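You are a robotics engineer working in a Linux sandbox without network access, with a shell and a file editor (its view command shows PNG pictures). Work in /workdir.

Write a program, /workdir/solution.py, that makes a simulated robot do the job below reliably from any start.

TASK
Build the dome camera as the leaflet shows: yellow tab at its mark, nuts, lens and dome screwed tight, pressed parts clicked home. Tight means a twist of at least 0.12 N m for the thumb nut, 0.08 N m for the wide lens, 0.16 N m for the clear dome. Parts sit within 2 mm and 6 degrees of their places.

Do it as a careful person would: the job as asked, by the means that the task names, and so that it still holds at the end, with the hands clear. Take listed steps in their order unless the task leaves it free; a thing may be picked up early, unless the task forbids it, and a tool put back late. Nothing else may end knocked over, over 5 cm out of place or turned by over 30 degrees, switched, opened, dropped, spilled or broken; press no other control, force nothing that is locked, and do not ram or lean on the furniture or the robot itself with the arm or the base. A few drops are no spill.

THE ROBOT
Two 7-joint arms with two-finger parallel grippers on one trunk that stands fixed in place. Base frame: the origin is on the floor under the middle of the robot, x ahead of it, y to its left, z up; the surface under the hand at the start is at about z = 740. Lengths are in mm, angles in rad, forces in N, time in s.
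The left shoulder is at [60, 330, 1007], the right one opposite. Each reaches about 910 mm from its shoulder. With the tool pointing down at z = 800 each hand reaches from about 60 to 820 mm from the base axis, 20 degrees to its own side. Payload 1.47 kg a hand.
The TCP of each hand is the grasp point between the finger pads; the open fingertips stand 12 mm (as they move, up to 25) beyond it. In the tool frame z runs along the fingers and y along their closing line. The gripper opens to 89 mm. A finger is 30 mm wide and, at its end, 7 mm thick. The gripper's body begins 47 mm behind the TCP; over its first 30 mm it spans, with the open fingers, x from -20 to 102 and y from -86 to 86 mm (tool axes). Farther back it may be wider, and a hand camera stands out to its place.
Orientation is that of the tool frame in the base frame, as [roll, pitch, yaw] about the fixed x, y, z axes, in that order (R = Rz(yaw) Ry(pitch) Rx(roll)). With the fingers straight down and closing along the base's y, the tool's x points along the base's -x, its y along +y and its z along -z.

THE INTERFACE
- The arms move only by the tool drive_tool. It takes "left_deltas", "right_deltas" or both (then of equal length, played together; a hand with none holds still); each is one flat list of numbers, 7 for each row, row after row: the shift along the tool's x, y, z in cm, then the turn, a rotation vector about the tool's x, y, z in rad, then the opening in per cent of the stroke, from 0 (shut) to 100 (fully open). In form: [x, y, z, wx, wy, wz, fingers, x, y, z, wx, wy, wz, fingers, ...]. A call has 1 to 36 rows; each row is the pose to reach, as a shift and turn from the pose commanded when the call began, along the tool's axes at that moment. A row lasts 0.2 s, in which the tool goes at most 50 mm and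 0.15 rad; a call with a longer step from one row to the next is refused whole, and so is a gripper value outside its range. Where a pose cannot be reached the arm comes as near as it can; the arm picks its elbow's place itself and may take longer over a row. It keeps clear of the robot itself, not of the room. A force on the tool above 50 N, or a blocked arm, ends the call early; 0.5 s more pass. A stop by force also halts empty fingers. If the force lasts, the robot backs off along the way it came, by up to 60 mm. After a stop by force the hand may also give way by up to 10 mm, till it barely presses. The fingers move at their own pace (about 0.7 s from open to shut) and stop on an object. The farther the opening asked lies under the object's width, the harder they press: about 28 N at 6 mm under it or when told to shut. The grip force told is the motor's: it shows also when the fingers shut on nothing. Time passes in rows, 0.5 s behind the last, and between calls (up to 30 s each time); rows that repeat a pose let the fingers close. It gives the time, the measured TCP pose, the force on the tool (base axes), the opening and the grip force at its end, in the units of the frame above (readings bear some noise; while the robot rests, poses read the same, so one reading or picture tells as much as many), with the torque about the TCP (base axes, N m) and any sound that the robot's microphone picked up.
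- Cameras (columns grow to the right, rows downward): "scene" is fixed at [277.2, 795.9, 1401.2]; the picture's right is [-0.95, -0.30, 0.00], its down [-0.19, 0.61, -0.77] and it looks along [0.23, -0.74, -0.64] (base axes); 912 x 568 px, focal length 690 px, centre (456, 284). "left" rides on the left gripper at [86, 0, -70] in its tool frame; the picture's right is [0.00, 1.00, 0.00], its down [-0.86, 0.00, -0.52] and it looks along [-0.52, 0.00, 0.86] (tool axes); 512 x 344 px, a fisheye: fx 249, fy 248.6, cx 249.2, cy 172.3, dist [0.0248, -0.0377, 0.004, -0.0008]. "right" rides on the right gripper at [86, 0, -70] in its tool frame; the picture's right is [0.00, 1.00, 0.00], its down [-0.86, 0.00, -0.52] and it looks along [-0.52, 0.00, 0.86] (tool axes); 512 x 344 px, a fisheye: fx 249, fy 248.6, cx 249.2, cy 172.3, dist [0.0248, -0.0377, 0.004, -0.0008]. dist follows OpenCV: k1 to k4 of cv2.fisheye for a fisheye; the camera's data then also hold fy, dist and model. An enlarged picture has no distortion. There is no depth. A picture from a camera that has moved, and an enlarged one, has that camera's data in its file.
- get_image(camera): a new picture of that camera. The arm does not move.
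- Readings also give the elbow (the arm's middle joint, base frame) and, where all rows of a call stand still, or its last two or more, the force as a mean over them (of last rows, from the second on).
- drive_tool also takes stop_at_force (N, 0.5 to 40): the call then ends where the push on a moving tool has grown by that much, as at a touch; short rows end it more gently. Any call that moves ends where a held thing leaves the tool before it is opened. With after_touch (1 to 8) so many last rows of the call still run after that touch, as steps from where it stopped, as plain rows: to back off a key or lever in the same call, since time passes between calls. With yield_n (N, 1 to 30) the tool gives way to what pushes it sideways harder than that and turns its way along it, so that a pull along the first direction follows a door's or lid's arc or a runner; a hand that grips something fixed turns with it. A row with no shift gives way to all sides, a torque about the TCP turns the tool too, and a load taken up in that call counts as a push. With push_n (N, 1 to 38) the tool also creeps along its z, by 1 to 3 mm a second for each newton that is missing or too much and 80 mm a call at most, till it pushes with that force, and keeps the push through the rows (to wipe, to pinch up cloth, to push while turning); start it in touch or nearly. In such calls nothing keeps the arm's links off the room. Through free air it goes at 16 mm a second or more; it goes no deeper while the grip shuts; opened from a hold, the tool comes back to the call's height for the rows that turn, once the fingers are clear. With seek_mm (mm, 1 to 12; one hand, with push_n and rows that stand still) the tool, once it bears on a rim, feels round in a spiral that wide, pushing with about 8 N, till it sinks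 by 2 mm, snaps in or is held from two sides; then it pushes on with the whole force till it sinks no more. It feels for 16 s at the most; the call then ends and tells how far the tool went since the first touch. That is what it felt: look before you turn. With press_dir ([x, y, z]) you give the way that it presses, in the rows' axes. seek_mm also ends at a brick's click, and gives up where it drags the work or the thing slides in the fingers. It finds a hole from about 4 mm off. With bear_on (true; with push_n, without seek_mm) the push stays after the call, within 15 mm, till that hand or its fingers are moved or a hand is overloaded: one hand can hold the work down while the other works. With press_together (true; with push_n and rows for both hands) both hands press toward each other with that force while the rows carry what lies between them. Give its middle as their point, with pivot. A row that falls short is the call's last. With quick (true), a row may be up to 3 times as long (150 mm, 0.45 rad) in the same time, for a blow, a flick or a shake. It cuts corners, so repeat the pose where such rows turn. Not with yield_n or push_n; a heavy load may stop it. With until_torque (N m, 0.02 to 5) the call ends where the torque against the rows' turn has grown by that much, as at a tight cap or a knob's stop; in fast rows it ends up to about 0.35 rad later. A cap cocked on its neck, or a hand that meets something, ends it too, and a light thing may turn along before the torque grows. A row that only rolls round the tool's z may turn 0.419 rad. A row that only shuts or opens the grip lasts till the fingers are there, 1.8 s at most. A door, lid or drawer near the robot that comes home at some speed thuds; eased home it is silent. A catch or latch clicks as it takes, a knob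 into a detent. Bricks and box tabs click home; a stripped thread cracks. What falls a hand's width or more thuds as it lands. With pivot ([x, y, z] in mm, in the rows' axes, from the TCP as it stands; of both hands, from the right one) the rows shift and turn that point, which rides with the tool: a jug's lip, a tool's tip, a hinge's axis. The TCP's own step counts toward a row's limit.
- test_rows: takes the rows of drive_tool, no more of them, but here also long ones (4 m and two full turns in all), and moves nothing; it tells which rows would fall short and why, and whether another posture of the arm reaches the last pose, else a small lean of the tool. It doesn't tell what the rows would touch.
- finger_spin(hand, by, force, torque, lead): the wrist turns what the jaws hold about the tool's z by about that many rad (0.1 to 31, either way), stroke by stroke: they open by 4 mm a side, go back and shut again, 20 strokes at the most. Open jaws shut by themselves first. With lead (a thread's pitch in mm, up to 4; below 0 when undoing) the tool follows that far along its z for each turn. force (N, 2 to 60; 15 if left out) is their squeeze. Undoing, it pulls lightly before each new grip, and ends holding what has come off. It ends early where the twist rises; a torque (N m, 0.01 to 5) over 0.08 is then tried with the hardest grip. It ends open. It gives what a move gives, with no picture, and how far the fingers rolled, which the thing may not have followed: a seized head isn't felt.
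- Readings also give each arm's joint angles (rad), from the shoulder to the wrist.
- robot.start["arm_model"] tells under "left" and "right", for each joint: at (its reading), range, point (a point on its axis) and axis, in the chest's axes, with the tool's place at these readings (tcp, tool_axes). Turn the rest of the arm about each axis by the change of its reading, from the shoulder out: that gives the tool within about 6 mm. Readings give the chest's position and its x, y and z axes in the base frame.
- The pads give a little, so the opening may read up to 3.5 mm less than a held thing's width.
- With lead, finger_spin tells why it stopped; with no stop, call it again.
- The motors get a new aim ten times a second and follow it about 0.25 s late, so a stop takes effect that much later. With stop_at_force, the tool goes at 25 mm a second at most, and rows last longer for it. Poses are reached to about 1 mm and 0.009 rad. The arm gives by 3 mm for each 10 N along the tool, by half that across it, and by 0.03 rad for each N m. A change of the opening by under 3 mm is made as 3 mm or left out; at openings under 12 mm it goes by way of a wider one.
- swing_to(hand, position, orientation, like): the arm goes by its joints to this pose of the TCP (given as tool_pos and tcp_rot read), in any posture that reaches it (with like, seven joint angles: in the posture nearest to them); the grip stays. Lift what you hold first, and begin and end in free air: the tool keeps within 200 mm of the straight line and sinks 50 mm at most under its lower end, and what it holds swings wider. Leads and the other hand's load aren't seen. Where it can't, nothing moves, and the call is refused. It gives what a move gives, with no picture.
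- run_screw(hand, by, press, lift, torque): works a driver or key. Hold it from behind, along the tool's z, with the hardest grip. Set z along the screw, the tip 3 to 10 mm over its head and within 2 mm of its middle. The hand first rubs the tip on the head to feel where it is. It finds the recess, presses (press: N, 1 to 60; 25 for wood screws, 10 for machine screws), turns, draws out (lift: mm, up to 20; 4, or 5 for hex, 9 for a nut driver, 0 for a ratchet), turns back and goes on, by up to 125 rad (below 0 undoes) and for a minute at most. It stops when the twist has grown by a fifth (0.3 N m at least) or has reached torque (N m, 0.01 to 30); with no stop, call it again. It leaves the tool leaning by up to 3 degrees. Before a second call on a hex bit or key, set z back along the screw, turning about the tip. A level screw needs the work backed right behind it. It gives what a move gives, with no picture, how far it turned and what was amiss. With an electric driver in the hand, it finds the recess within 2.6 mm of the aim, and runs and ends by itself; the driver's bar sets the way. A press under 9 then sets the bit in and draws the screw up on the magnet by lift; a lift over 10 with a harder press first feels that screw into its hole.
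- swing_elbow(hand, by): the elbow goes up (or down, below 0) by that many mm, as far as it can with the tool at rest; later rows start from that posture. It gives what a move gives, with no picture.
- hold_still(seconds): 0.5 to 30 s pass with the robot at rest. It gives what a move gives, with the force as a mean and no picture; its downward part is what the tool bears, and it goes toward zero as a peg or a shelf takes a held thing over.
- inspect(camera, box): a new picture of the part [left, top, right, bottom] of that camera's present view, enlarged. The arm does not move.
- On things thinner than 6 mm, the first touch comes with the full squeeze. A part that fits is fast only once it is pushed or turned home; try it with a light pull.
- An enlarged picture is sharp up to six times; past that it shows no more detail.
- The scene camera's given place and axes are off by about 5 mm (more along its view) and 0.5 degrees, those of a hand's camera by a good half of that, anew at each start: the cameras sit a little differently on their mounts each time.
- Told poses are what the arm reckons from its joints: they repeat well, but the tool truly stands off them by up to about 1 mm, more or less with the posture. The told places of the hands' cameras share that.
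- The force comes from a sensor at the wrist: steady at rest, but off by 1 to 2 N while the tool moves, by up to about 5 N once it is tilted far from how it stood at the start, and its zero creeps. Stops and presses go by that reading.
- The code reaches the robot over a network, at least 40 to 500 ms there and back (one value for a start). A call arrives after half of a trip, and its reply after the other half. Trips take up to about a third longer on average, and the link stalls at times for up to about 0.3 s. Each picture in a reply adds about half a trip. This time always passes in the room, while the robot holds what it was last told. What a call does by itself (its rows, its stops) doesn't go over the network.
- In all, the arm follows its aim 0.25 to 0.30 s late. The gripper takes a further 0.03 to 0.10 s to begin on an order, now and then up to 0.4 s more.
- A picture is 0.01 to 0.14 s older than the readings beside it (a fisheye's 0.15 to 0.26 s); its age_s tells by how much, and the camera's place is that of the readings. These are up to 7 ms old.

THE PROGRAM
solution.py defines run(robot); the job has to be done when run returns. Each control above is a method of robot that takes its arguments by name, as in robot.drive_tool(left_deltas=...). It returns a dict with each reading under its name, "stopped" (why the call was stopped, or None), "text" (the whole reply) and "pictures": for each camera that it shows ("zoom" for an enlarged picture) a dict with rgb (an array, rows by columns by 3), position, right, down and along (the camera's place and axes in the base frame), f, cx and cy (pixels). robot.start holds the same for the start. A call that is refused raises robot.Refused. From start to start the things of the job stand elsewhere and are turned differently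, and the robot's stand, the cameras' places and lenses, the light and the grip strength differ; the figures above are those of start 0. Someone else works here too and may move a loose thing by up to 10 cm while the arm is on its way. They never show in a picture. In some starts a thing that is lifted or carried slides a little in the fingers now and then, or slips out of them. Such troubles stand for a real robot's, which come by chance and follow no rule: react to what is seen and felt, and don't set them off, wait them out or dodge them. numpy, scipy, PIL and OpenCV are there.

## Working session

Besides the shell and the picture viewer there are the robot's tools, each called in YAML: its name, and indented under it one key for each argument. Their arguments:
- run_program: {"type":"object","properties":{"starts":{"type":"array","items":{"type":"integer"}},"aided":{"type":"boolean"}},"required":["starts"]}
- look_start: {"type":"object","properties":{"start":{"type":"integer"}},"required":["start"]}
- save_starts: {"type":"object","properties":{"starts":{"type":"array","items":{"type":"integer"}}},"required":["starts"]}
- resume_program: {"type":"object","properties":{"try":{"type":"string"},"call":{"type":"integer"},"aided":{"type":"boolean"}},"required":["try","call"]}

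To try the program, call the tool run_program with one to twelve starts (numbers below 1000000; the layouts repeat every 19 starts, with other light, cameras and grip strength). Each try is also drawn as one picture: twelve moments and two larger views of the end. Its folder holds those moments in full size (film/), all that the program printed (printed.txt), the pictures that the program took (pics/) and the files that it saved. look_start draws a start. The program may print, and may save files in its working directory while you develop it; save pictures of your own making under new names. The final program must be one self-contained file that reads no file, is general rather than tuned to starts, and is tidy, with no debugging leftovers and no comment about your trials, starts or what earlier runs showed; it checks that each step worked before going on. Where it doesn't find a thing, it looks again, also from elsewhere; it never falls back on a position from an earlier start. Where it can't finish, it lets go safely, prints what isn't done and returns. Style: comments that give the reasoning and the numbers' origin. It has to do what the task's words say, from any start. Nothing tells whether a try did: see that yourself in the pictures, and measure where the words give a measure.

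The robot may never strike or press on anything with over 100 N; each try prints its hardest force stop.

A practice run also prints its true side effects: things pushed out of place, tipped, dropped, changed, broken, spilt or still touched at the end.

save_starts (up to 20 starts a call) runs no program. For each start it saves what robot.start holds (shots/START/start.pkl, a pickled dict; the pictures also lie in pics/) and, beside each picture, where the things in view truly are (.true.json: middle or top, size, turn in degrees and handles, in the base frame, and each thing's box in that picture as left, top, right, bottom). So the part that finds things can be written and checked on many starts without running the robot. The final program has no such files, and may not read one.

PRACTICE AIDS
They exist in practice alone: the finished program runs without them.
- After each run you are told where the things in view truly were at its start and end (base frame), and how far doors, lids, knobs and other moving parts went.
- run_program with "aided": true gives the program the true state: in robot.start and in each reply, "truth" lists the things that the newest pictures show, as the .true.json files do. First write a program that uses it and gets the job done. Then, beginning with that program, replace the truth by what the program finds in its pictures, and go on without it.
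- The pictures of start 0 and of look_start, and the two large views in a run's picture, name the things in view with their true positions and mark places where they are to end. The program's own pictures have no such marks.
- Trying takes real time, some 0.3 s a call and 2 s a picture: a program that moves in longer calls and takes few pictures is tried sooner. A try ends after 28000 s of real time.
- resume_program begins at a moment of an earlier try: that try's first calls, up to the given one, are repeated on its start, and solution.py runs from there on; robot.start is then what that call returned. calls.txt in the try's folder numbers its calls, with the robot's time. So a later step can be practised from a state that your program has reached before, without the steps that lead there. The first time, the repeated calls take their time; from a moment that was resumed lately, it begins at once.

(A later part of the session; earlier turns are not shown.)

```bash
cd /workdir && cat src/a_head* src/b_geom* src/c_shapes*
```

```text
"""Builds the dome camera in the twelve steps of its leaflet."""
import contextlib
import copy
import math
import re
from collections import namedtuple

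import cv2
import numpy as np
from scipy.optimize import least_squares
from scipy.spatial.transform import Rotation

# ----------------------------------------------------------------------------------------------
# Frames and pictures
# ----------------------------------------------------------------------------------------------
UP = np.array([0.0, 0.0, 1.0])


def unit(v):
    return v / np.maximum(np.linalg.norm(v, axis=-1, keepdims=True), 1e-12)


def wrap(angle):
    return (angle + math.pi) % math.tau - math.pi


def heading(v):
    return math.atan2(v[1], v[0])


def level(angle):
    return np.array([math.cos(angle), math.sin(angle), 0.0])


def apart(a, b):
    """Distance seen from above."""
    return math.hypot(a[0] - b[0], a[1] - b[1])


def turn(rotvec):
    return cv2.Rodrigues(np.asarray(rotvec, float))[0]


def turn_of(matrix):
    return Rotation.from_matrix(matrix).as_rotvec()


class Pose:
    """A place and a set of axes; `a * b` is b given in a's frame."""

    def __init__(self, at=(0, 0, 0), axes=None):
        self.at = np.array(at, float)
        self.axes = np.eye(3) if axes is None else axes

    @classmethod
    def upright(cls, at, yaw=0.0):
        return cls(at, turn(yaw * UP))

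    def __mul__(self, other):
        return Pose(self.outer(other.at), self.axes @ other.axes)

    def inverse(self):
        return Pose(-self.at @ self.axes, self.axes.T)

    def outer(self, points):
        return np.asarray(points, float) @ self.axes.T + self.at

    def inner(self, points):
        return (np.asarray(points, float) - self.at) @ self.axes

    def shifted(self, by):
        return Pose(self.at + by, self.axes)

    def at_height(self, z):
        return Pose((*self.at[:2], z), self.axes)

    def swung(self, point, angle):
        """This pose turned about the upright line through a point."""
        spin = turn(angle * UP)
        return Pose(point + spin @ (self.at - point), spin @ self.axes)

    @property
    def yaw(self):
        return heading(self.axes[:, 0])

    @property
    def lean(self):
        return math.acos(min(1.0, abs(self.axes[2, 2])))


class View:
    """An enlarged (undistorted) picture with the pose of its camera."""

    def __init__(self, picture, camera, blinds=()):
        self.rgb = picture["rgb"]
        self.f = picture["f"]
        self.centre = np.array([picture["cx"], picture["cy"]])
        self.camera = camera
        self.blinds = list(blinds)
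        self._smooth = {}

    @property
    def eye(self):
        return self.camera.at

    def project(self, points):
        q = self.camera.inner(points)
        return self.centre + self.f * q[..., :2] / np.maximum(q[..., 2:], 1.0)

    def on_level(self, pixels, z):
        q = (np.asarray(pixels, float) - self.centre) / self.f
        ray = np.concatenate([q, np.ones_like(q[..., :1])], -1) @ self.camera.axes.T
        return self.eye + ray * (z - self.eye[2]) / ray[..., 2:]

    def px_per_mm(self, point):
        return self.f / self.camera.inner(point)[2]

    def holds(self, pixels, margin=3):
        limit = np.array(self.rgb.shape[1::-1]) - 1 - margin
        return ((pixels >= margin) & (pixels <= limit)).all(-1)

    def colours(self, pixels, blur=1.0):
        """The smoothed picture at an array of pixel places (rows x columns x 2)."""
        if blur not in self._smooth:
            self._smooth[blur] = cv2.GaussianBlur(self.rgb.astype(np.float32), (0, 0), blur)
        return cv2.remap(self._smooth[blur], pixels.astype(np.float32), None, cv2.INTER_LINEAR,
                         borderMode=cv2.BORDER_REPLICATE)

    def behind(self, blinds):
        """The same picture, with more things known to stand in the way."""
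        view = copy.copy(self)
        view.blinds, view._smooth = [*self.blinds, *blinds], {}
        return view

    def sees(self, points, blinds=()):
        clear = self.holds(self.project(points))
        for blind in [*self.blinds, *blinds]:
            clear &= ~blind.hides(self.eye, points)
        return clear


def _span(start, step, low, high):
    """The stretch of t over which start + t * step lies between low and high."""
    step = np.where(np.abs(step) < 1e-9, 1e-9, step)
    a, b = (low - start) / step, (high - start) / step
    return np.minimum(a, b), np.maximum(a, b)


def _outside(excess):
    return np.linalg.norm(np.maximum(excess, 0), axis=-1) + np.minimum(excess.max(-1), 0)


class Box(namedtuple("Box", "pose low high")):
    def hides(self, eye, points):
        start = self.pose.inner(eye)
        enter, leave = _span(start, self.pose.inner(points) - start, np.array(self.low), np.array(self.high))
        return np.maximum(enter.max(-1), 0) < np.minimum(leave.min(-1), 0.995)

    def distance(self, points):
        """How far points are from the box; below zero inside it."""
        q = self.pose.inner(points)
        return _outside(np.maximum(self.low - q, q - self.high))


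class Drum(namedtuple("Drum", "pose radius low high")):
    def hides(self, eye, points):
        start = self.pose.inner(eye)
        step = self.pose.inner(points) - start
        enter, leave = _span(start[2], step[..., 2], self.low, self.high)
        a = np.maximum((step[..., :2] ** 2).sum(-1), 1e-9)
        b = step[..., :2] @ start[:2]
        root = np.sqrt(np.maximum(b * b - a * (start[:2] @ start[:2] - self.radius ** 2), 0))
        enter, leave = np.maximum(enter, (-b - root) / a), np.minimum(leave, (-b + root) / a)
        return np.maximum(enter, 0) < np.minimum(leave, 0.995)

    def distance(self, points):
        q = self.pose.inner(points)
        return _outside(np.stack([np.hypot(q[..., 0], q[..., 1]) - self.radius,
                                  np.maximum(self.low - q[..., 2], q[..., 2] - self.high)], -1))


# ----------------------------------------------------------------------------------------------
# Fitting the outline of a known shape to a picture
# ----------------------------------------------------------------------------------------------
# Each kind of edge gives points on it, its direction there and the side that counts as outside,
# all in the shape's own frame. `sign` is +1 where that side is the brighter one, -1 where it is
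# the darker one and 0 where this depends on what lies behind.
class Rim(namedtuple("Rim", "radius z arc sign at", defaults=((-180, 180), 0, (0, 0)))):
    """A level circle; its arc counts in degrees from the side that faces the camera."""

    def points(self, eye):
        first, last = np.radians(self.arc)
        count = int(np.clip(8 * (last - first) * self.radius ** 0.3, 8, 70))
        angle = heading(eye[:2] - self.at) + first + (last - first) * (np.arange(count) + 0.5) / count
        out = np.stack([np.cos(angle), np.sin(angle), 0 * angle], 1)
        return out * self.radius + (*self.at, self.z), np.cross(UP, out), out


class Flanks(namedtuple("Flanks", "radius low high sign at", defaults=(0, (0, 0)))):
    """The two straight edges that an upright cylinder shows."""

    def points(self, eye):
        to_eye = eye[:2] - self.at
        half = math.acos(min(1.0, self.radius / np.linalg.norm(to_eye)))
        count = 10 if half > 1.0 else 0
        out = np.repeat([level(heading(to_eye) + half), level(heading(to_eye) - half)], count, 0)
        z = np.tile(np.linspace(self.low, self.high, count), 2)
        return out * self.radius + (*self.at, 0) + np.outer(z, UP), np.tile(UP, (2 * count, 1)), out


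class Line(namedtuple("Line", "start end out sign", defaults=(0,))):
    def points(self, eye):
        along = np.subtract(self.end, self.start)
        count = 12
        return (np.linspace(self.start, self.end, count), np.tile(unit(along), (count, 1)),
                np.tile(np.array(self.out, float), (count, 1)))


def polygon(corners, z, sign=0, trim=0.15):
    """The sides of a level polygon, without their rounded ends."""
    corners = np.array([(x, y, z) for x, y in corners], float)
    lines = []
    for a, b in zip(corners, np.roll(corners, -1, 0)):
        out = unit(np.cross(b - a, UP))
        out *= np.sign(out @ (a - corners.mean(0)))
        lines.append(Line(a + trim * (b - a), b - trim * (b - a), out, sign))
    return lines


Shape = namedtuple("Shape", "edges bulk", defaults=((),))  # bulk: (x, y, radius, low, high) drums
Marks = namedtuple("Marks", "points pixels normals signs groups")
Fit = namedtuple("Fit", "pose support count")


def bulk_of(shape, pose, margin=0.0):
    return [Drum(pose * Pose((x, y, 0)), radius + margin, low - margin, high + margin)
            for x, y, radius, low, high in shape.bulk]


def outline(view, shape, pose):
    """The points of a shape's edges that this picture can show."""
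    eye = pose.inner(view.eye)
    pieces = [edge.points(eye) for edge in shape.edges]
    points, along, out = (np.concatenate(p) for p in zip(*pieces))
    groups = np.repeat(np.arange(len(pieces)), [len(p[0]) for p in pieces])
    keep = view.sees(pose.outer(points), bulk_of(shape, pose, -0.4))
    points, along, out, groups = points[keep], along[keep], out[keep], groups[keep]
    pixels = view.project(pose.outer(points))
    normals = unit(view.project(pose.outer(points + 0.1 * along)) - pixels)[:, ::-1] * (1, -1)
    normals *= np.sign(((view.project(pose.outer(points + 0.1 * out)) - pixels) * normals).sum(1))[:, None]
    return Marks(points, pixels, normals, np.array([e.sign for e in shape.edges])[groups], groups)


def contrast(step, signs):
    """How strong a colour step is, given which way its brightness has to go."""
    size = np.linalg.norm(step, axis=-1)
    return np.where(signs * step.sum(-1) < 0, 0.0, size)


def edge_score(view, marks, shifts, blur):
    """How well the outline lies on edges for each of some shifts in the picture (0 to 1)."""
    if not len(marks.points):
        return np.zeros(len(shifts))
    places = marks.pixels[:, None] + shifts[None]
    across = blur * marks.normals[:, None]
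    step = view.colours(places + across, blur) - view.colours(places - across, blur)
    aside = across[..., ::-1] * (1, -1)
    slant = np.linalg.norm(view.colours(places + aside, blur) - view.colours(places - aside, blur), axis=-1)
    size = np.maximum(contrast(step, marks.signs[:, None]) - slant, 0)
    return (size / (size + 10)).mean(0)


def slide_onto(view, shape, pose, reach):
    """Shifts a shape, at its height and by up to `reach` mm, to where its outline fits best."""
    for _ in range(2):
        marks = outline(view, shape, pose)
        if len(marks.points) < 12:
            return pose
        middle = pose.outer(marks.points.mean(0))
        span = reach * view.px_per_mm(middle)
        pace = max(1.0, round(span / 10) / 2)
        grid = np.arange(-math.ceil(span / pace), math.ceil(span / pace) + 1) * pace
        shifts = np.stack(np.meshgrid(grid, grid), -1).reshape(-1, 2)
        shifts = shifts[np.linalg.norm(shifts, axis=1) <= span + pace]
        best = shifts[np.argmax(edge_score(view, marks, shifts, max(1.0, 0.6 * pace)))]
        pose = pose.shifted(view.on_level(view.project(middle) + best, middle[2]) - middle)
        reach = max(0.8, 0.25 * reach)
    return pose


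def best_of(view, shape, poses):
    """Of some poses, that at which a shape's outline fits best, to about half a millimetre."""
    blur = max(1.0, round(0.6 * view.px_per_mm(poses[0].at)) / 2)
    return max(poses, key=lambda p: edge_score(view, outline(view, shape, p), np.zeros((1, 2)), blur)[0])


def turn_onto(view, shape, pose, reach):
    """Turns an upright shape, by up to `reach` rad, to where its outline fits best."""
    return best_of(view, shape, [pose.swung(pose.at, angle) for angle in np.arange(-reach, reach + 0.01, 0.02)])


def trace(view, marks, window):
    """For each point, how far off (px, along its normal) the edge lies, and how strong it is."""
    offsets = np.arange(-math.ceil(2 * window) - 2, math.ceil(2 * window) + 3) / 2
    colours = view.colours(marks.pixels[:, None] + offsets[None, :, None] * marks.normals[:, None])
    size = contrast(colours[:, 2:] - colours[:, :-2], marks.signs[:, None])
    a, b, c = size[:, :-2], size[:, 1:-1], size[:, 2:]
    offsets = offsets[2:-2]
    # Of several edges in the window, a near one wins over a somewhat stronger far one.
    merit = np.where((b >= a) & (b >= c), b, 0) * np.exp(-0.7 * (offsets / window) ** 2)
    row, best = np.arange(len(b)), merit.argmax(1)
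    a, b, c = a[row, best], b[row, best], c[row, best]
    fine = 0.25 * (a - c) / np.minimum(a - 2 * b + c, -1e-6)
    return offsets[best] + np.clip(fine, -0.25, 0.25), np.where(merit[row, best] > 0, b, 0)


def settle(sights, pose, slack, windows=(1.0, 0.6, 0.4, 0.4), prior=None):
    """Least-squares fit of one pose to the edges near the outlines of some (view, shape) pairs.

    `slack` says how far the pose may plausibly lie from `prior` (by default the pose given): mm
    along and rad about the frame's axes. The support is the share of the outline found on an edge.
    """
    prior = prior or pose
    slack = np.array(slack, float)

    def moved(x):
        return Pose(prior.at + x[:3] * slack[:3], turn(x[3:] * slack[3:]) @ prior.axes)

    def misses(x):
        pose = moved(x)
        return np.concatenate([((view.project(pose.outer(marks.points)) - found) * marks.normals).sum(1) / scale
                               for view, marks, found, scale in traced])

    x = np.r_[pose.at - prior.at, turn_of(pose.axes @ prior.axes.T)] / slack
    for window in windows:
        traced, size, pixel = [], [], []
        for view, shape in sights:
            marks = outline(view, shape, moved(x))
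            if len(marks.points):
                scale = view.px_per_mm(moved(x).outer(marks.points.mean(0)))
                offset, strength = trace(view, marks, max(window * scale, 1.5))
                traced.append((view, marks, marks.pixels + offset[:, None] * marks.normals, scale))
                size += list(strength)
                pixel += [1 / scale] * len(strength)
        if len(size) < 12:
            return Fit(moved(x), 0.0, 0)
        size, pixel = np.array(size), np.array(pixel)
        # Neighbouring points share their errors, so each counts as good to 0.25 mm only.
        weight = np.where(size > 1.5, size / (size + 4), 0) / 0.25
        spread = np.maximum(0.25 * window, 0.5 * pixel)
        for _ in range(4):
            miss = misses(x)
            slope = np.stack([misses(x + 1e-3 * e) - miss for e in np.eye(6)], 1) / 1e-3
            trust = weight ** 2 / (1 + (miss / spread) ** 2)
            x = x - np.linalg.solve(slope.T @ (slope * trust[:, None]) + np.eye(6), slope.T @ (trust * miss) + x)
    on_edge = (size > 1.5) & (np.abs(misses(x)) < np.maximum(0.2, pixel))
    return Fit(moved(x), float(on_edge.mean()), len(on_edge))
# ----------------------------------------------------------------------------------------------
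# The kit. Sizes in mm, measured in enlarged pictures of the parts; z counts from a part's foot.
# ----------------------------------------------------------------------------------------------
class Paint(namedtuple("Paint", "tint spread")):
    """A colour as the logarithms of red over green, of blue over green and of the brightness."""

    def likeness(self, tints):
        return 1 / (1 + (((tints - np.float32(self.tint)) / np.float32(self.spread)) ** 2).sum(-1) ** 2)


# Read from pictures of the bench. The table's and the trays' paints take in their shadows too.
RED = Paint((0.59, -0.06, 4.92), (0.22, 0.2, 1.2))
BLUE = Paint((-0.28, 0.2, 4.68), (0.14, 0.13, 0.9))
WHITE = Paint((-0.02, 0.02, 5.35), (0.16, 0.16, 0.55))
CREAM = Paint((0.02, -0.08, 5.35), (0.16, 0.12, 0.35))
GREY = Paint((0.0, 0.04, 4.7), (0.22, 0.14, 0.45))
SLATE = Paint((-0.01, 0.03, 4.3), (0.2, 0.14, 0.35))
BLACK = Paint((0.05, 0.03, 3.85), (0.4, 0.18, 0.6))
CLEAR = Paint((0.08, 0.02, 4.95), (0.25, 0.13, 0.4))
GOLD = Paint((0.21, -0.8, 4.9), (0.2, 0.42, 0.7))
ORANGE = Paint((0.57, -0.5, 4.85), (0.25, 0.25, 0.6))
GREEN = Paint((-0.26, -0.16, 4.5), (0.24, 0.2, 0.8))
ROYAL = Paint((-0.32, 0.48, 4.8), (0.25, 0.2, 0.6))
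GROUND = (RED, BLUE)


def rectangle(x, y, half_x, half_y):
    return [(x - half_x, y - half_y), (x + half_x, y - half_y), (x + half_x, y + half_y), (x - half_x, y + half_y)]


def arc(radius, degrees):
    return [radius * level(angle)[:2] for angle in np.radians(degrees)]


def circle(x, y, z, radius, count=16):
    return np.array([(x, y, z) + radius * level(a) for a in np.arange(count) * math.tau / count])


def patch(x, y, z, half_x, half_y):
    return np.array([(x + half_x * u, y + half_y * v, z) for u in (-1, -0.5, 0, 0.5, 1) for v in (-1, 0, 1)])


class Kind:
    """A kind of part in one of its postures, with what tells it from the others.

    body: (radius, top) or (radius, top, x, y) drums that take in the whole part.
    zones: (inner radius, outer radius, z, paints) of rings on its upper side.
    marks: (points, paint) of patches that show which way it is turned.
    part: the same part in the posture in which it is built in, if this is another one.
    """

    def __init__(self, name, shape, body, zones, marks=(), count=1, part=None):
        self.name, self.shape, self.zones, self.marks, self.count = name, shape, zones, marks, count
        self.body = [(*drum, 0, 0)[:4] for drum in body]
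        self.radius = max(radius + math.hypot(x, y) for radius, _, x, y in self.body)
        self.height = max(drum[1] for drum in self.body)
        self.part = part or self

    def drums(self, pose, margin=0.0):
        return [Drum(pose * Pose((x, y, 0)), radius + margin, -margin, top + margin) for radius, top, x, y in self.body]


NEAR, FAR = (-80, 80), (110, 250)
STUDS = [(0.0, 37.5), (-29.55, -23.1), (29.55, -23.1)]
STUD_TOP = 24.5
WHITE_SOCKET, ORANGE_SOCKET, SLOT = (-31.2, 16.9), (31.2, 16.9), (0, -35.5)

BASE = Kind(
    "base",
    Shape([Rim(55.46, 3.3, NEAR, -1), Rim(51.8, 9.85, (130, 230), -1), Rim(50.22, 9.7, (125, 235), 1),
           *polygon([(0, -46.3), (-6.1, -35.8), (6.1, -35.8)], 3.5),
           *[Rim(1.57, STUD_TOP, at=s) for s in STUDS], *[Flanks(2.4, 16, 23, at=s) for s in STUDS]]),
    [(56, 4), (52, 10), *[(2.4, STUD_TOP, *s) for s in STUDS]],
    [(0, 30, 3.5, [WHITE]), (30, 55, 3.5, [WHITE, GREY])], [(circle(0, -39.3, 3.5, 2), ORANGE)])
SLEEVE = Kind(
    "spacer sleeve", Shape([Rim(6.41, 10.35), Rim(2.84, 9.7, FAR, 1), Rim(6.58, -0.1, (-60, 60))]),
    [(6.5, 10.5)], [(3.8, 5.4, 10.4, [CREAM]), (0, 1.6, 9, [GREY, SLATE, BLACK, *GROUND])], count=3)
BOARD = Kind(
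    "board",
    Shape([Rim(47.37, 1.72), *[Rim(3.07, 1.93, at=s) for s in STUDS], Rim(15.85, 29.57, FAR), Rim(13.17, 25.8, FAR, -1),
           Rim(8.35, 6.97, FAR, -1, WHITE_SOCKET), Rim(9.17, 6.95, FAR, 0, ORANGE_SOCKET)], [(0, 0, 16.5, 1.6, 25)]),
    [(47.5, 2), (16, 29.6), (8.4, 7, *WHITE_SOCKET), (9.2, 7, *ORANGE_SOCKET), *[(6, 7, x, SLOT[1]) for x in (-8, 0, 8)]],
    [(24, 45, 1.7, [GREEN]), (0, 11, 26, [WHITE])],
    [(circle(*ORANGE_SOCKET, 7, 8.4), ORANGE), (circle(*WHITE_SOCKET, 7, 7.4), WHITE)])
NUT = Kind(
    "thumb nut", Shape([Rim(2.9, 11.2, sign=1), Rim(7.5, 10.85, FAR), Rim(7.8, 3.0, (-60, 60))]),
    [(7.6, 11.5)], [(4, 6.8, 11.5, [GOLD])], count=3)
# The card has a label on each face. It is built in on its edge and comes lying flat, with that edge to +y.
CARD = Kind(
    "radio card",
    Shape([*polygon(rectangle(0, 0, 10.85, 2.8), 13.1),
           *[Line((-6, y, z), (6, y, z), (0, 0, out), -1) for y in (-3.3, 3.3) for z, out in ((5.3, -1), (11.2, 1))],
           *[Line((-8, 3 * s, -0.4), (8, 3 * s, -0.4), (0, s, 0)) for s in (-1, 1)]],
          [(x, 0, 3.1, 0, 12.9) for x in (-7.5, -3.75, 0, 3.75, 7.5)]),
    [(4.5, 14, x, 0) for x in (-7.5, 0, 7.5)], [(0, 2.5, 13.8, [ROYAL])],
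    [(patch(0, 0, 13.8, 9, 1.2), ROYAL), (patch(0, 0, 0, 6, 1.5)[:, [0, 2, 1]] + (0, -3.3, 9), WHITE)])
FLAT_CARD = Kind(
    "radio card",
    Shape([*polygon(rectangle(0, -2.04, 7.87, 2.91), 6.6, -1), *polygon(rectangle(0, -0.1, 10.85, 6.78), 6.1),
           *polygon(rectangle(0, 0, 10.85, 6.97), 0.3)], [(-4, 0, 6.6, 0, 6), (4, 0, 6.6, 0, 6)]),
    [(8.5, 6.6, x, 0) for x in (-4.4, 4.4)], [(0, 8, 6.5, [WHITE, ROYAL])],
    [(patch(0, -2, 6.6, 6, 1.5), WHITE), (patch(0, 4, 6.3, 8, 1.2), ROYAL)], part=CARD)
CAPSULE = Kind(
    "drying capsule",
    Shape([Rim(6.82, 12.6, FAR), Rim(6.83, 12.45, NEAR, -1), Rim(7.2, 0.25, (-60, 60)), Flanks(6.9, 3, 11)]),
    [(7, 13)], [(0, 6, 12.6, [ORANGE])])
MICROPHONE = Kind(
    "microphone", Shape([Rim(4.53, 13.43, sign=1), Rim(5.39, 13.26, FAR), Rim(5.94, 0.26, (-60, 60))]),
    [(5.9, 13.5)], [(0, 2.2, 13.4, [SLATE]), (2.2, 3.4, 13.4, [SLATE]), (4.6, 5.6, 13.4, [WHITE, GREY])])
MODULE = Kind(
    "night module",
    Shape([Rim(12.55, 0, (-50, 50)), Rim(12.47, 7.96, NEAR, 1), Rim(5.36, 19.93, at=(0, 5)),
           Rim(5.9, 19.9, FAR, at=(0, 5)), Rim(6.8, 19, (125, 235), 1, (0, -3.7)),
           *[Line((6.95 * s, -3, 18.8), (6.95 * s, 3, 18.8), (s, 0, 0)) for s in (-1, 1)],
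           *polygon([*arc(12, (186.3, 200, 213.6)), *arc(13.75, (213.6, 200, 186.3))], 8.63)],
          [(0, -3, 7, 9, 18.5), (0, 3, 7, 9, 18.5)]),
    [(12.5, 8), (7, 19, 0, -3), (7, 20, 0, 3.5)], [(0, 10, 9, [BLACK, SLATE])],
    [(np.array([(x, y, 8.6) for x, y in arc(12.9, (190, 195, 200, 205, 210))]), GOLD)])
IR_RING = Kind(
    "infrared ring",
    Shape([Rim(22.36, 1.38, (-110, 110)), Rim(16.53, 0.95, NEAR, 1), Rim(16.94, 7.92, NEAR), Rim(11.4, 14.77, NEAR),
           Rim(12.72, 13.73, FAR)], [(0, 0, 13, 0, 13)]),
    [(22.4, 3), (17, 8), (13, 15)], [(12, 15.5, 9, [BLACK, SLATE]), (18, 21.8, 1.5, [GREY, WHITE])])
LENS = Kind(
    "wide lens",
    Shape([Rim(14.8, 11.1, FAR, 1), Rim(14.98, -0.2, (-60, 60), 1), Rim(11.39, 12.45), Flanks(14.92, 1, 10, 1)]),
    [(15, 13)], [(0, 11, 11, [BLACK]), (11, 14, 11, [BLACK])])
SEAL = Kind(
    "light seal", Shape([Rim(18.31, 9.34), Rim(15.46, 9.17), Rim(18.4, -0.25, NEAR, 1)]),
    [(18.4, 10)], [(15.8, 18, 9.4, [GREY, SLATE]), (0, 10, 5, GROUND)])
HOUSING = Kind(
    "housing", Shape([Rim(55.54, 0, (-35, 35)), Rim(55.52, 25.48, (-120, 120)), Rim(25.13, 39.97, (-60, 60), 1)]),
    [(55.5, 26), (42, 30), (27.2, 41)], [(31, 53, 28, [WHITE]), (0, 15, 41, [BLACK, *GROUND])])
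LINER = Kind(
    "dome liner", Shape([Rim(19.49, 22.36), Rim(26.22, 0.5, (-50, 50), 1), Rim(20.96, 23.0, (140, 220), 1)]),
    [(26.5, 14), (23, 24)], [(21, 24.5, 18, [BLACK, SLATE]), (0, 8, 12, [BLACK, *GROUND])])
DOME = Kind(
    "clear dome", Shape([Rim(29.59, 0, NEAR), Rim(27.38, 9.08), Rim(29.34, 9.0, FAR)]),
    [(29.6, 9), (27.5, 32), (20, 46)], [(27.6, 29.2, 8, [CLEAR]), (10, 22, 9, GROUND)])
PARTS = [SLEEVE, BOARD, NUT, CARD, CAPSULE, MICROPHONE, MODULE, IR_RING, LENS, SEAL, HOUSING, LINER, DOME]
POSTURES = [*PARTS, FLAT_CARD]

# The work as it looks with the board on (15 mm up) and with the housing on (4 mm up).
DECK = Kind(
    "base with its board",
    Shape([Rim(55.46, 3.3, (-60, 60), -1), Rim(47.37, 16.72), Rim(15.85, 44.57, FAR),
           Rim(8.35, 21.97, FAR, -1, WHITE_SOCKET), Rim(9.17, 21.95, FAR, 0, ORANGE_SOCKET),
           *polygon(rectangle(*SLOT, 13.35, 5.95), 22), *polygon(rectangle(*SLOT, 11.95, 4.7), 22, 1)],
          [(0, 0, 16.5, 16.6, 40)]),
    [(56, 4), (52, 10), (47.5, 17), (16, 44.6)], [(26, 45, 16.7, [GREEN]), (50, 55, 6, [WHITE, GREY])],
    [(circle(*ORANGE_SOCKET, 22, 8.4), ORANGE), (circle(*WHITE_SOCKET, 22, 7.4), WHITE)])
SHELL = Kind(
    "base with its housing",
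    Shape([Rim(55.54, 4, (-35, 35)), Rim(55.52, 29.48, (-120, 120)), Rim(25.13, 43.97, (-60, 60), 1)]),
    [(55.5, 30), (42, 34), (27.2, 45)], [(31, 53, 32, [WHITE])])
```

```bash
cd /workdir && cat src/d_hand*
```

```text
# ----------------------------------------------------------------------------------------------
# A hand with its camera
# ----------------------------------------------------------------------------------------------
STROKE = 88.7
DOWN = np.diag([-1.0, 1.0, -1.0])
MOUNT = Pose((86, 0, -70), turn((-0.4256, -0.4256, 1.528)))


class Trouble(Exception):
    """A step did not go as it has to."""


def tip_depth(gap):
    """How far the fingertips stand beyond the TCP: they swing on links 55 mm long."""
    return math.sqrt(55 ** 2 - (gap / 2 - 9) ** 2) - 29.6


def finger_edges(gap, all_of_them=True):
    """The fingers' outline in the tool frame, as the hand's own camera sees it against the table."""
    edges, tip = [], tip_depth(gap)
    for side in (-1, 1):
        def edge(a, b, out):
            ends = [(x, side * (gap / 2 + y), tip + z) for x, y, z in (a, b)]
            edges.append(Line(*ends, (0, side * out[0], out[1]), 1))

        edge((-9.5, 0, 0.06), (10.5, 0, 0.06), (-1, 0))
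        edge((-14.82, 0, -6), (-14.82, 0, -31), (-1, 0))
        edge((15.55, 6.99, -4), (15.55, 6.99, -12), (1, 0))
        if all_of_them:
            edge((15.59, 3, -1.06), (15.59, 6, -1.06), (0, 1))
        if all_of_them and gap < 70:
            edge((7.45, 10.5, -9.99), (7.45, 13, -9.99), (0, 1))
            edge((7.45, 13.98, -16), (7.45, 13.98, -25), (1, 0))
    return Shape(edges)


def finger_boxes(tool, gap, margin=0.0):
    """The room that the fingers take: a plate with the pad and, from 10 mm up, a rib behind it."""
    boxes, tip = [], tip_depth(gap)
    for side in (-1, 1):
        for half, thick, end in ((15.5, 7, tip), (8, 14, tip - 10)):
            low, high = sorted((side * (gap / 2 - margin), side * (gap / 2 + thick + margin)))
            boxes.append(Box(tool, (-half - margin, low, -47), (half + margin, high, end + margin)))
    return boxes


def hand_points(gap):
    """Points on the fingers, and on the gripper's body, its camera and the wrist (tool frame)."""
    tip, half = tip_depth(gap), max(60, 42 + gap / 2)
    fingers = [(x, side * (gap / 2 + y), tip - z) for side in (-1, 1)
               for xs, ys, zs in ((np.linspace(-15.5, 15.5, 7), (0, 7), (0, 7, 16, 30)), ((-8, 0, 8), (14,), (10, 20, 32)))
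               for x in xs for y in ys for z in zs]
    body = [*[(x, y, z) for x in (-22, 22) for y in np.linspace(-half, half, 7) for z in (-47, -77)],
            *[(-58, y, z) for y in (-18, 18) for z in (-85, -122)],
            *[(x, y, z) for x in (45, 75, 105) for y in (-25, 25) for z in (-47, -100)],
            *np.concatenate([circle(0, 0, z, 48, 8) for z in (-120, -200, -280)])]
    return np.array(fingers), np.array(body)


def tool_axes(yaw, tilt=0.0):
    """Fingers down. At yaw 0 the camera is on the robot's side; a tilt swings the tips away from it."""
    return turn(yaw * UP) @ turn((0, -tilt, 0)) @ DOWN


def yaw_of(tool):
    return wrap(heading(tool.axes[:, 1]) - math.pi / 2)


class Link:
    """Passes calls on to the robot, keeps the newest readings and counts the clicks that it hears."""

    def __init__(self, robot):
        self.robot, self.reading, self.clicks = robot, robot.start, 0

    def call(self, name, **arguments):
        try:
            reply = getattr(self.robot, name)(**arguments)
        except self.robot.Refused as refusal:
            raise Trouble(f"a move was refused: {refusal}") from refusal
        self.clicks += bool(re.search(r"^heard:.*(snap|click)", reply["text"], re.MULTILINE))
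        if "left_tool_pos" in reply:
            self.reading = reply
        return reply


class Arm:
    """An arm's joints, by the robot's own model. The trunk stands upright, so the chest's axes are the base's."""

    def __init__(self, model, chest):
        self.zero, self.limits = np.array(model["at"]), np.array(model["range"]).T
        self.points, self.axes = np.add(model["point"], chest), unit(np.array(model["axis"]))
        self.home = Pose(np.add(model["tcp"], chest), Rotation.from_matrix(np.transpose(model["tool_axes"])).as_matrix())

    def tool(self, joints):
        pose = Pose()
        for point, axis, change in zip(self.points, self.axes, joints - self.zero):
            spin = turn(change * axis)
            pose = pose * Pose(point - spin @ point, spin)
        return pose * self.home

    def posture(self, tool, wrist):
        """The joint angles for a pose with the elbow up: upper arm and forearm (joints 3 and 5) rolled the least."""
        def misses(joints):
            miss = tool.inverse() * self.tool(joints)
            return np.r_[miss.at, 300 * turn_of(miss.axes), 2 * joints[2], 0.5 * joints[4]]

        guess = [self.axes[0, 2] * heading(tool.at - self.points[0]), 0.2, 0, 1.3, 0, 1.1, wrist]
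        return np.clip(least_squares(misses, guess).x, *self.limits)


class Hand:
    def __init__(self, link, side):
        self.link, self.side = link, side
        self.outward = 1 if side == "left" else -1
        self.arm = Arm(link.reading["arm_model"][side], link.reading["chest position"])
        self.shoulder = self.arm.points[0]
        self.optics = {key: link.reading["pictures"][side][key] for key in ("f", "fy", "cx", "cy", "dist")}
        self.mount = MOUNT
        self.opening = STROKE
        self.load = None

    def read(self, name):
        return np.array(self.link.reading[f"{self.side}_{name}"], float)

    @property
    def pose(self):
        return Pose(self.read("tool_pos"), Rotation.from_euler("xyz", self.read("tcp_rot")).as_matrix())

    @property
    def gap(self):
        return float(self.read("finger_gap"))

    def holds(self, width):
        """The pads give, so the opening reads up to 3.5 mm less than a held thing's width."""
        return max(1.2, width - 4.5) < self.gap < width + 2

    def twist(self, point):
        """The torque (N m) on the tool about the upright line through a point."""
        return self.read("torque")[2] + np.cross((self.pose.at - point) / 1000, self.read("ft_force"))[2]

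    def azimuth(self, point):
        return heading(np.asarray(point) - self.shoulder)

    @property
    def wrist(self):
        """The last joint's angle; it ends at +-3.05 rad, where the camera passes under the forearm."""
        return float(self.read("joint angles")[6])

    def wrist_at(self, tool):
        """About how the last joint stands at a pose, if the elbow is at its highest."""
        return wrap(self.outward * (yaw_of(tool) - self.azimuth(tool.at)) + math.pi)

    @property
    def slouch(self):
        """How far the last joint is turned to make up for an elbow that has wandered to one side."""
        return wrap(self.wrist - self.wrist_at(self.pose))

    def straighten(self):
        """Rows let the elbow wander till a joint meets its end. This swings it back, if the hand is empty."""
        pose, joints = self.pose, self.read("joint angles")
        posture = self.arm.posture(pose, self.wrist - self.slouch)
        if self.load or np.abs(posture - joints).max() < 0.45:
            return
        # The tool strays from its place meanwhile, farthest halfway; if that is far, it is first lifted by as much.
        stray = np.linalg.norm(self.arm.tool((joints + posture) / 2).at - pose.at)
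        if stray > 6:
            self.go(pose.shifted(stray * UP))
        with contextlib.suppress(Trouble):
            self.link.call("swing_to", hand=self.side, position=self.read("tool_pos").tolist(),
                           orientation=self.read("tcp_rot").tolist(), like=posture.tolist())
        if stray > 6:
            self.go(pose)

    def effort(self, tool):
        """How ill a pose suits this arm: 0 at ease, about 100 at the end of its reach or of its wrist's turn."""
        out, along = level(self.azimuth(tool.at)), tool.axes[:, 2]
        # By the arm's model the wrist's middle lies 287 mm behind the TCP and 76 mm aside, and it gets
        # at most 649 mm from the shoulder.
        wrist = tool.at - 287 * along - 76 * unit(out - (out @ along) * along)
        askew = along[:2] - max(0.0, along @ out) * out[:2]
        excess = ((np.linalg.norm(wrist - self.shoulder) - 600) / 5, (abs(self.wrist_at(tool)) - 2.5) / 0.07,
                  np.linalg.norm(askew) / 0.15, (-self.outward * tool.at[1] - 120) / 10)
        return float((np.maximum(excess, 0) ** 2).sum())

    def hanging(self, x, y, z):
        """A pose with the fingers down and the camera on the robot's side, as far as the wrist allows."""
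        return Pose((x, y, z), tool_axes(self.outward * max(0.0, self.outward * self.azimuth((x, y, z)) + 0.15)))

    def drive(self, poses, **options):
        """Plays rows through these poses; tells why the call ended early, if it did."""
        back, rows = self.pose.inverse(), []
        for pose in poses:
            step = back * pose
            rows += [*(step.at / 10), *turn_of(step.axes), 100 * min(1.0, self.opening / STROKE)]
        return self.link.call("drive_tool", **{f"{self.side}_deltas": [float(v) for v in rows]}, **options)["stopped"]

    def line(self, target, pace=45.0, start=None):
        """Poses along the straight way to a target, within a row's limits."""
        start = start or self.pose
        twist = turn_of(target.axes @ start.axes.T)
        count = max(1, math.ceil(max(np.linalg.norm(target.at - start.at) / pace, np.linalg.norm(twist) / 0.14)))
        return [Pose(start.at + (target.at - start.at) * s, turn(twist * s) @ start.axes)
                for s in np.arange(1, count + 1) / count]

    def go(self, target, pace=45.0, **options):
        return self.drive([*self.line(target, pace), target], **options)

    def is_at(self, target, within=2.5):
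        miss = self.pose.inverse() * target
        return np.linalg.norm(miss.at) < within and np.linalg.norm(turn_of(miss.axes)) < 0.03

    def settle_at(self, target, within=0.3):
        """Comes closer to a pose than one move does. The joints stick, so each try starts 2 mm above it."""
        for _ in range(3):
            if apart(self.pose.at, target.at) > within:
                self.drive([target.shifted(2 * UP), target, target])

    def lower(self, target, pace, enough=1.5, back=UP):
        """Goes down (against `back`) to a pose unless it meets something; tells how far short it stays."""
        # The force reads up to 2 N off in motion, so a stop that comes early is tried once more.
        for force in (4, 6):
            way = np.linalg.norm(target.at - self.pose.at)
            self.go(target, max(pace, way / 34), stop_at_force=force)
            short = (self.pose.at - target.at) @ back
            if short < enough:
                break
        return short

    def push(self, force):
        """The shift that presses straight down with a force: the arm gives 0.5 mm for each N, partly outward."""
        return -0.5 * force * (UP + 0.3 * level(self.azimuth(self.pose.at)))

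    def press(self, home, silent):
        """Presses down, harder step by step, and eases off; tells if the part under the fingertips went home.

        A part is home when it clicks, and a silent one when it bears 12 N with the tool at the height of `home`.
        The task's push fits take up to 45 N, and the robot stops at 50 N.
        """
        clicks, zero, pushed = self.link.clicks, self.read("ft_force"), np.zeros(3)
        self.lower(home.shifted(-3 * UP), 1.2, 7)
        for _ in range(18):
            force = self.read("ft_force") - zero
            done = self.link.clicks > clicks or (silent and force[2] > 12 and self.pose.at[2] < home.at[2] + 1.8)
            if done or force[2] > 46:
                break
            # Giving way to the side keeps the light work from sliding off under the push.
            step = self.push(0.9 * min(7.0, 47.5 - force[2])) + 0.2 * force * (1, 1, 0)
            stopped = self.drive([self.pose.shifted(share * step) for share in (0.5, 1, 1)])
            pushed = np.zeros(3) if stopped else pushed + step
        self.drive([self.pose.shifted(-share * pushed) for share in (0.5, 1, 1)])
        return done

    def travel(self, target, height, pace=45.0):
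        """Up to a height, across (turning the way that the wrist allows) and down; tells if it got there."""
        tries = 0
        for _ in range(8):
            start = self.pose
            way = apart(start.at, target.at)
            # The elbow finds a new place on a long way, so the wrist first keeps well off its ends.
            room = 3.0 - min(0.8, way / 300)
            wanted = self.wrist_at(target) + self.slouch
            # A row's turn counts from the call's start, so a call stays under half a turn.
            swing = wrap(self.azimuth(target.at) - self.azimuth(start.at))
            whole = swing + self.outward * (wanted - self.wrist)
            spin = np.clip(swing + self.outward * (np.clip(wanted, -room, room) - self.wrist), -2.9, 2.9)
            last = abs(spin - whole) < 1e-6
            if not last and way < 3 and abs(spin) < 0.02:
                break
            lean = turn_of(start.axes.T @ turn(-whole * UP) @ target.axes)
            first, second = (np.array([*p.at[:2], max(height, p.at[2])]) for p in (start, target))
            count = math.ceil(max(np.linalg.norm(second - first) / pace, (abs(spin) + np.linalg.norm(lean)) / 0.14, 1))
            across = [Pose(first + s * (second - first), turn(s * spin * UP) @ start.axes @ turn(s * lean))
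                      for s in np.arange(count + 1) / count]
            poses = [*self.line(across[0], 0.6 * pace), *across[1:], across[-1]]
            if last:
                poses += [*self.line(target, 0.6 * pace, across[-1]), target]
            stopped = self.drive(poses[:36])
            if stopped:
                raise Trouble(f"the {self.side} hand was stopped on its way: {stopped}")
            tries += last and len(poses) <= 36
            if self.is_at(target) or tries == 2:
                break
        return self.is_at(target)

    def set_gap(self, opening):
        self.opening = opening
        self.drive([self.pose])

    def pixel(self, points):
        """Where points lie in the camera's whole (fisheye) picture."""
        q = (self.pose * self.mount).inner(points)
        off = np.arctan2(np.linalg.norm(q[..., :2], axis=-1, keepdims=True), q[..., 2:])
        off = off * np.polyval([*self.optics["dist"][::-1], 1], off ** 2)
        return unit(q[..., :2]) * off * (self.optics["f"], self.optics["fy"]) + (self.optics["cx"], self.optics["cy"])

    def picture(self, box):
        return self.link.call("inspect", camera=self.side, box=[int(v) for v in box])["pictures"]["zoom"]

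    def view(self, box):
        picture = self.picture(box)
        # The picture tells the hand's axes to one more digit than the readings do.
        axes = np.column_stack([picture[key] for key in ("right", "down", "along")]) @ MOUNT.axes.T
        tool = Pose(self.pose.at, Rotation.from_matrix(axes).as_matrix())
        view = View(picture, tool * self.mount, finger_boxes(tool, self.gap, 1.0))
        view.tool = tool
        return view

    def look(self, point, radius):
        """An enlarged picture of what lies within `radius` of a point."""
        middle = self.pixel(point)
        half = np.clip(self.optics["f"] * math.atan2(radius, np.linalg.norm((self.pose * self.mount).at - point)), 42, 171)
        middle = np.clip(middle, half, np.array([512, 344]) - half)
        return self.view([*(middle - half), *(middle + half)])

    def calibrate(self):
        """Finds how the camera truly sits (some mm off its told place) from the hand's own fingers."""
        views = []
        for gap, half in ((STROKE, 135), (60, 100), (30, 65)):
            self.opening = gap
            self.drive([self.pose] * 5)
            box = (249 - half, min(230 - half, 344 - 2 * half), 249 + half, min(230 + half, 344))
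            views.append((View(self.picture(box), MOUNT), self.gap))
        mount, support = mount_from_fingers(views)
        if support > 0.55:
            self.mount = mount


def mount_from_fingers(views):
    slack = (4, 4, 4, 0.004, 0.004, 0.004)
    fit = settle([(view, finger_edges(gap, False)) for view, gap in views], Pose(), slack, (5, 4, 2.5, 1.5))
    fit = settle([(view, finger_edges(gap)) for view, gap in views], fit.pose, slack, (1.2, 0.8, 0.5), Pose())
    return fit.pose.inverse() * MOUNT, fit.support
```

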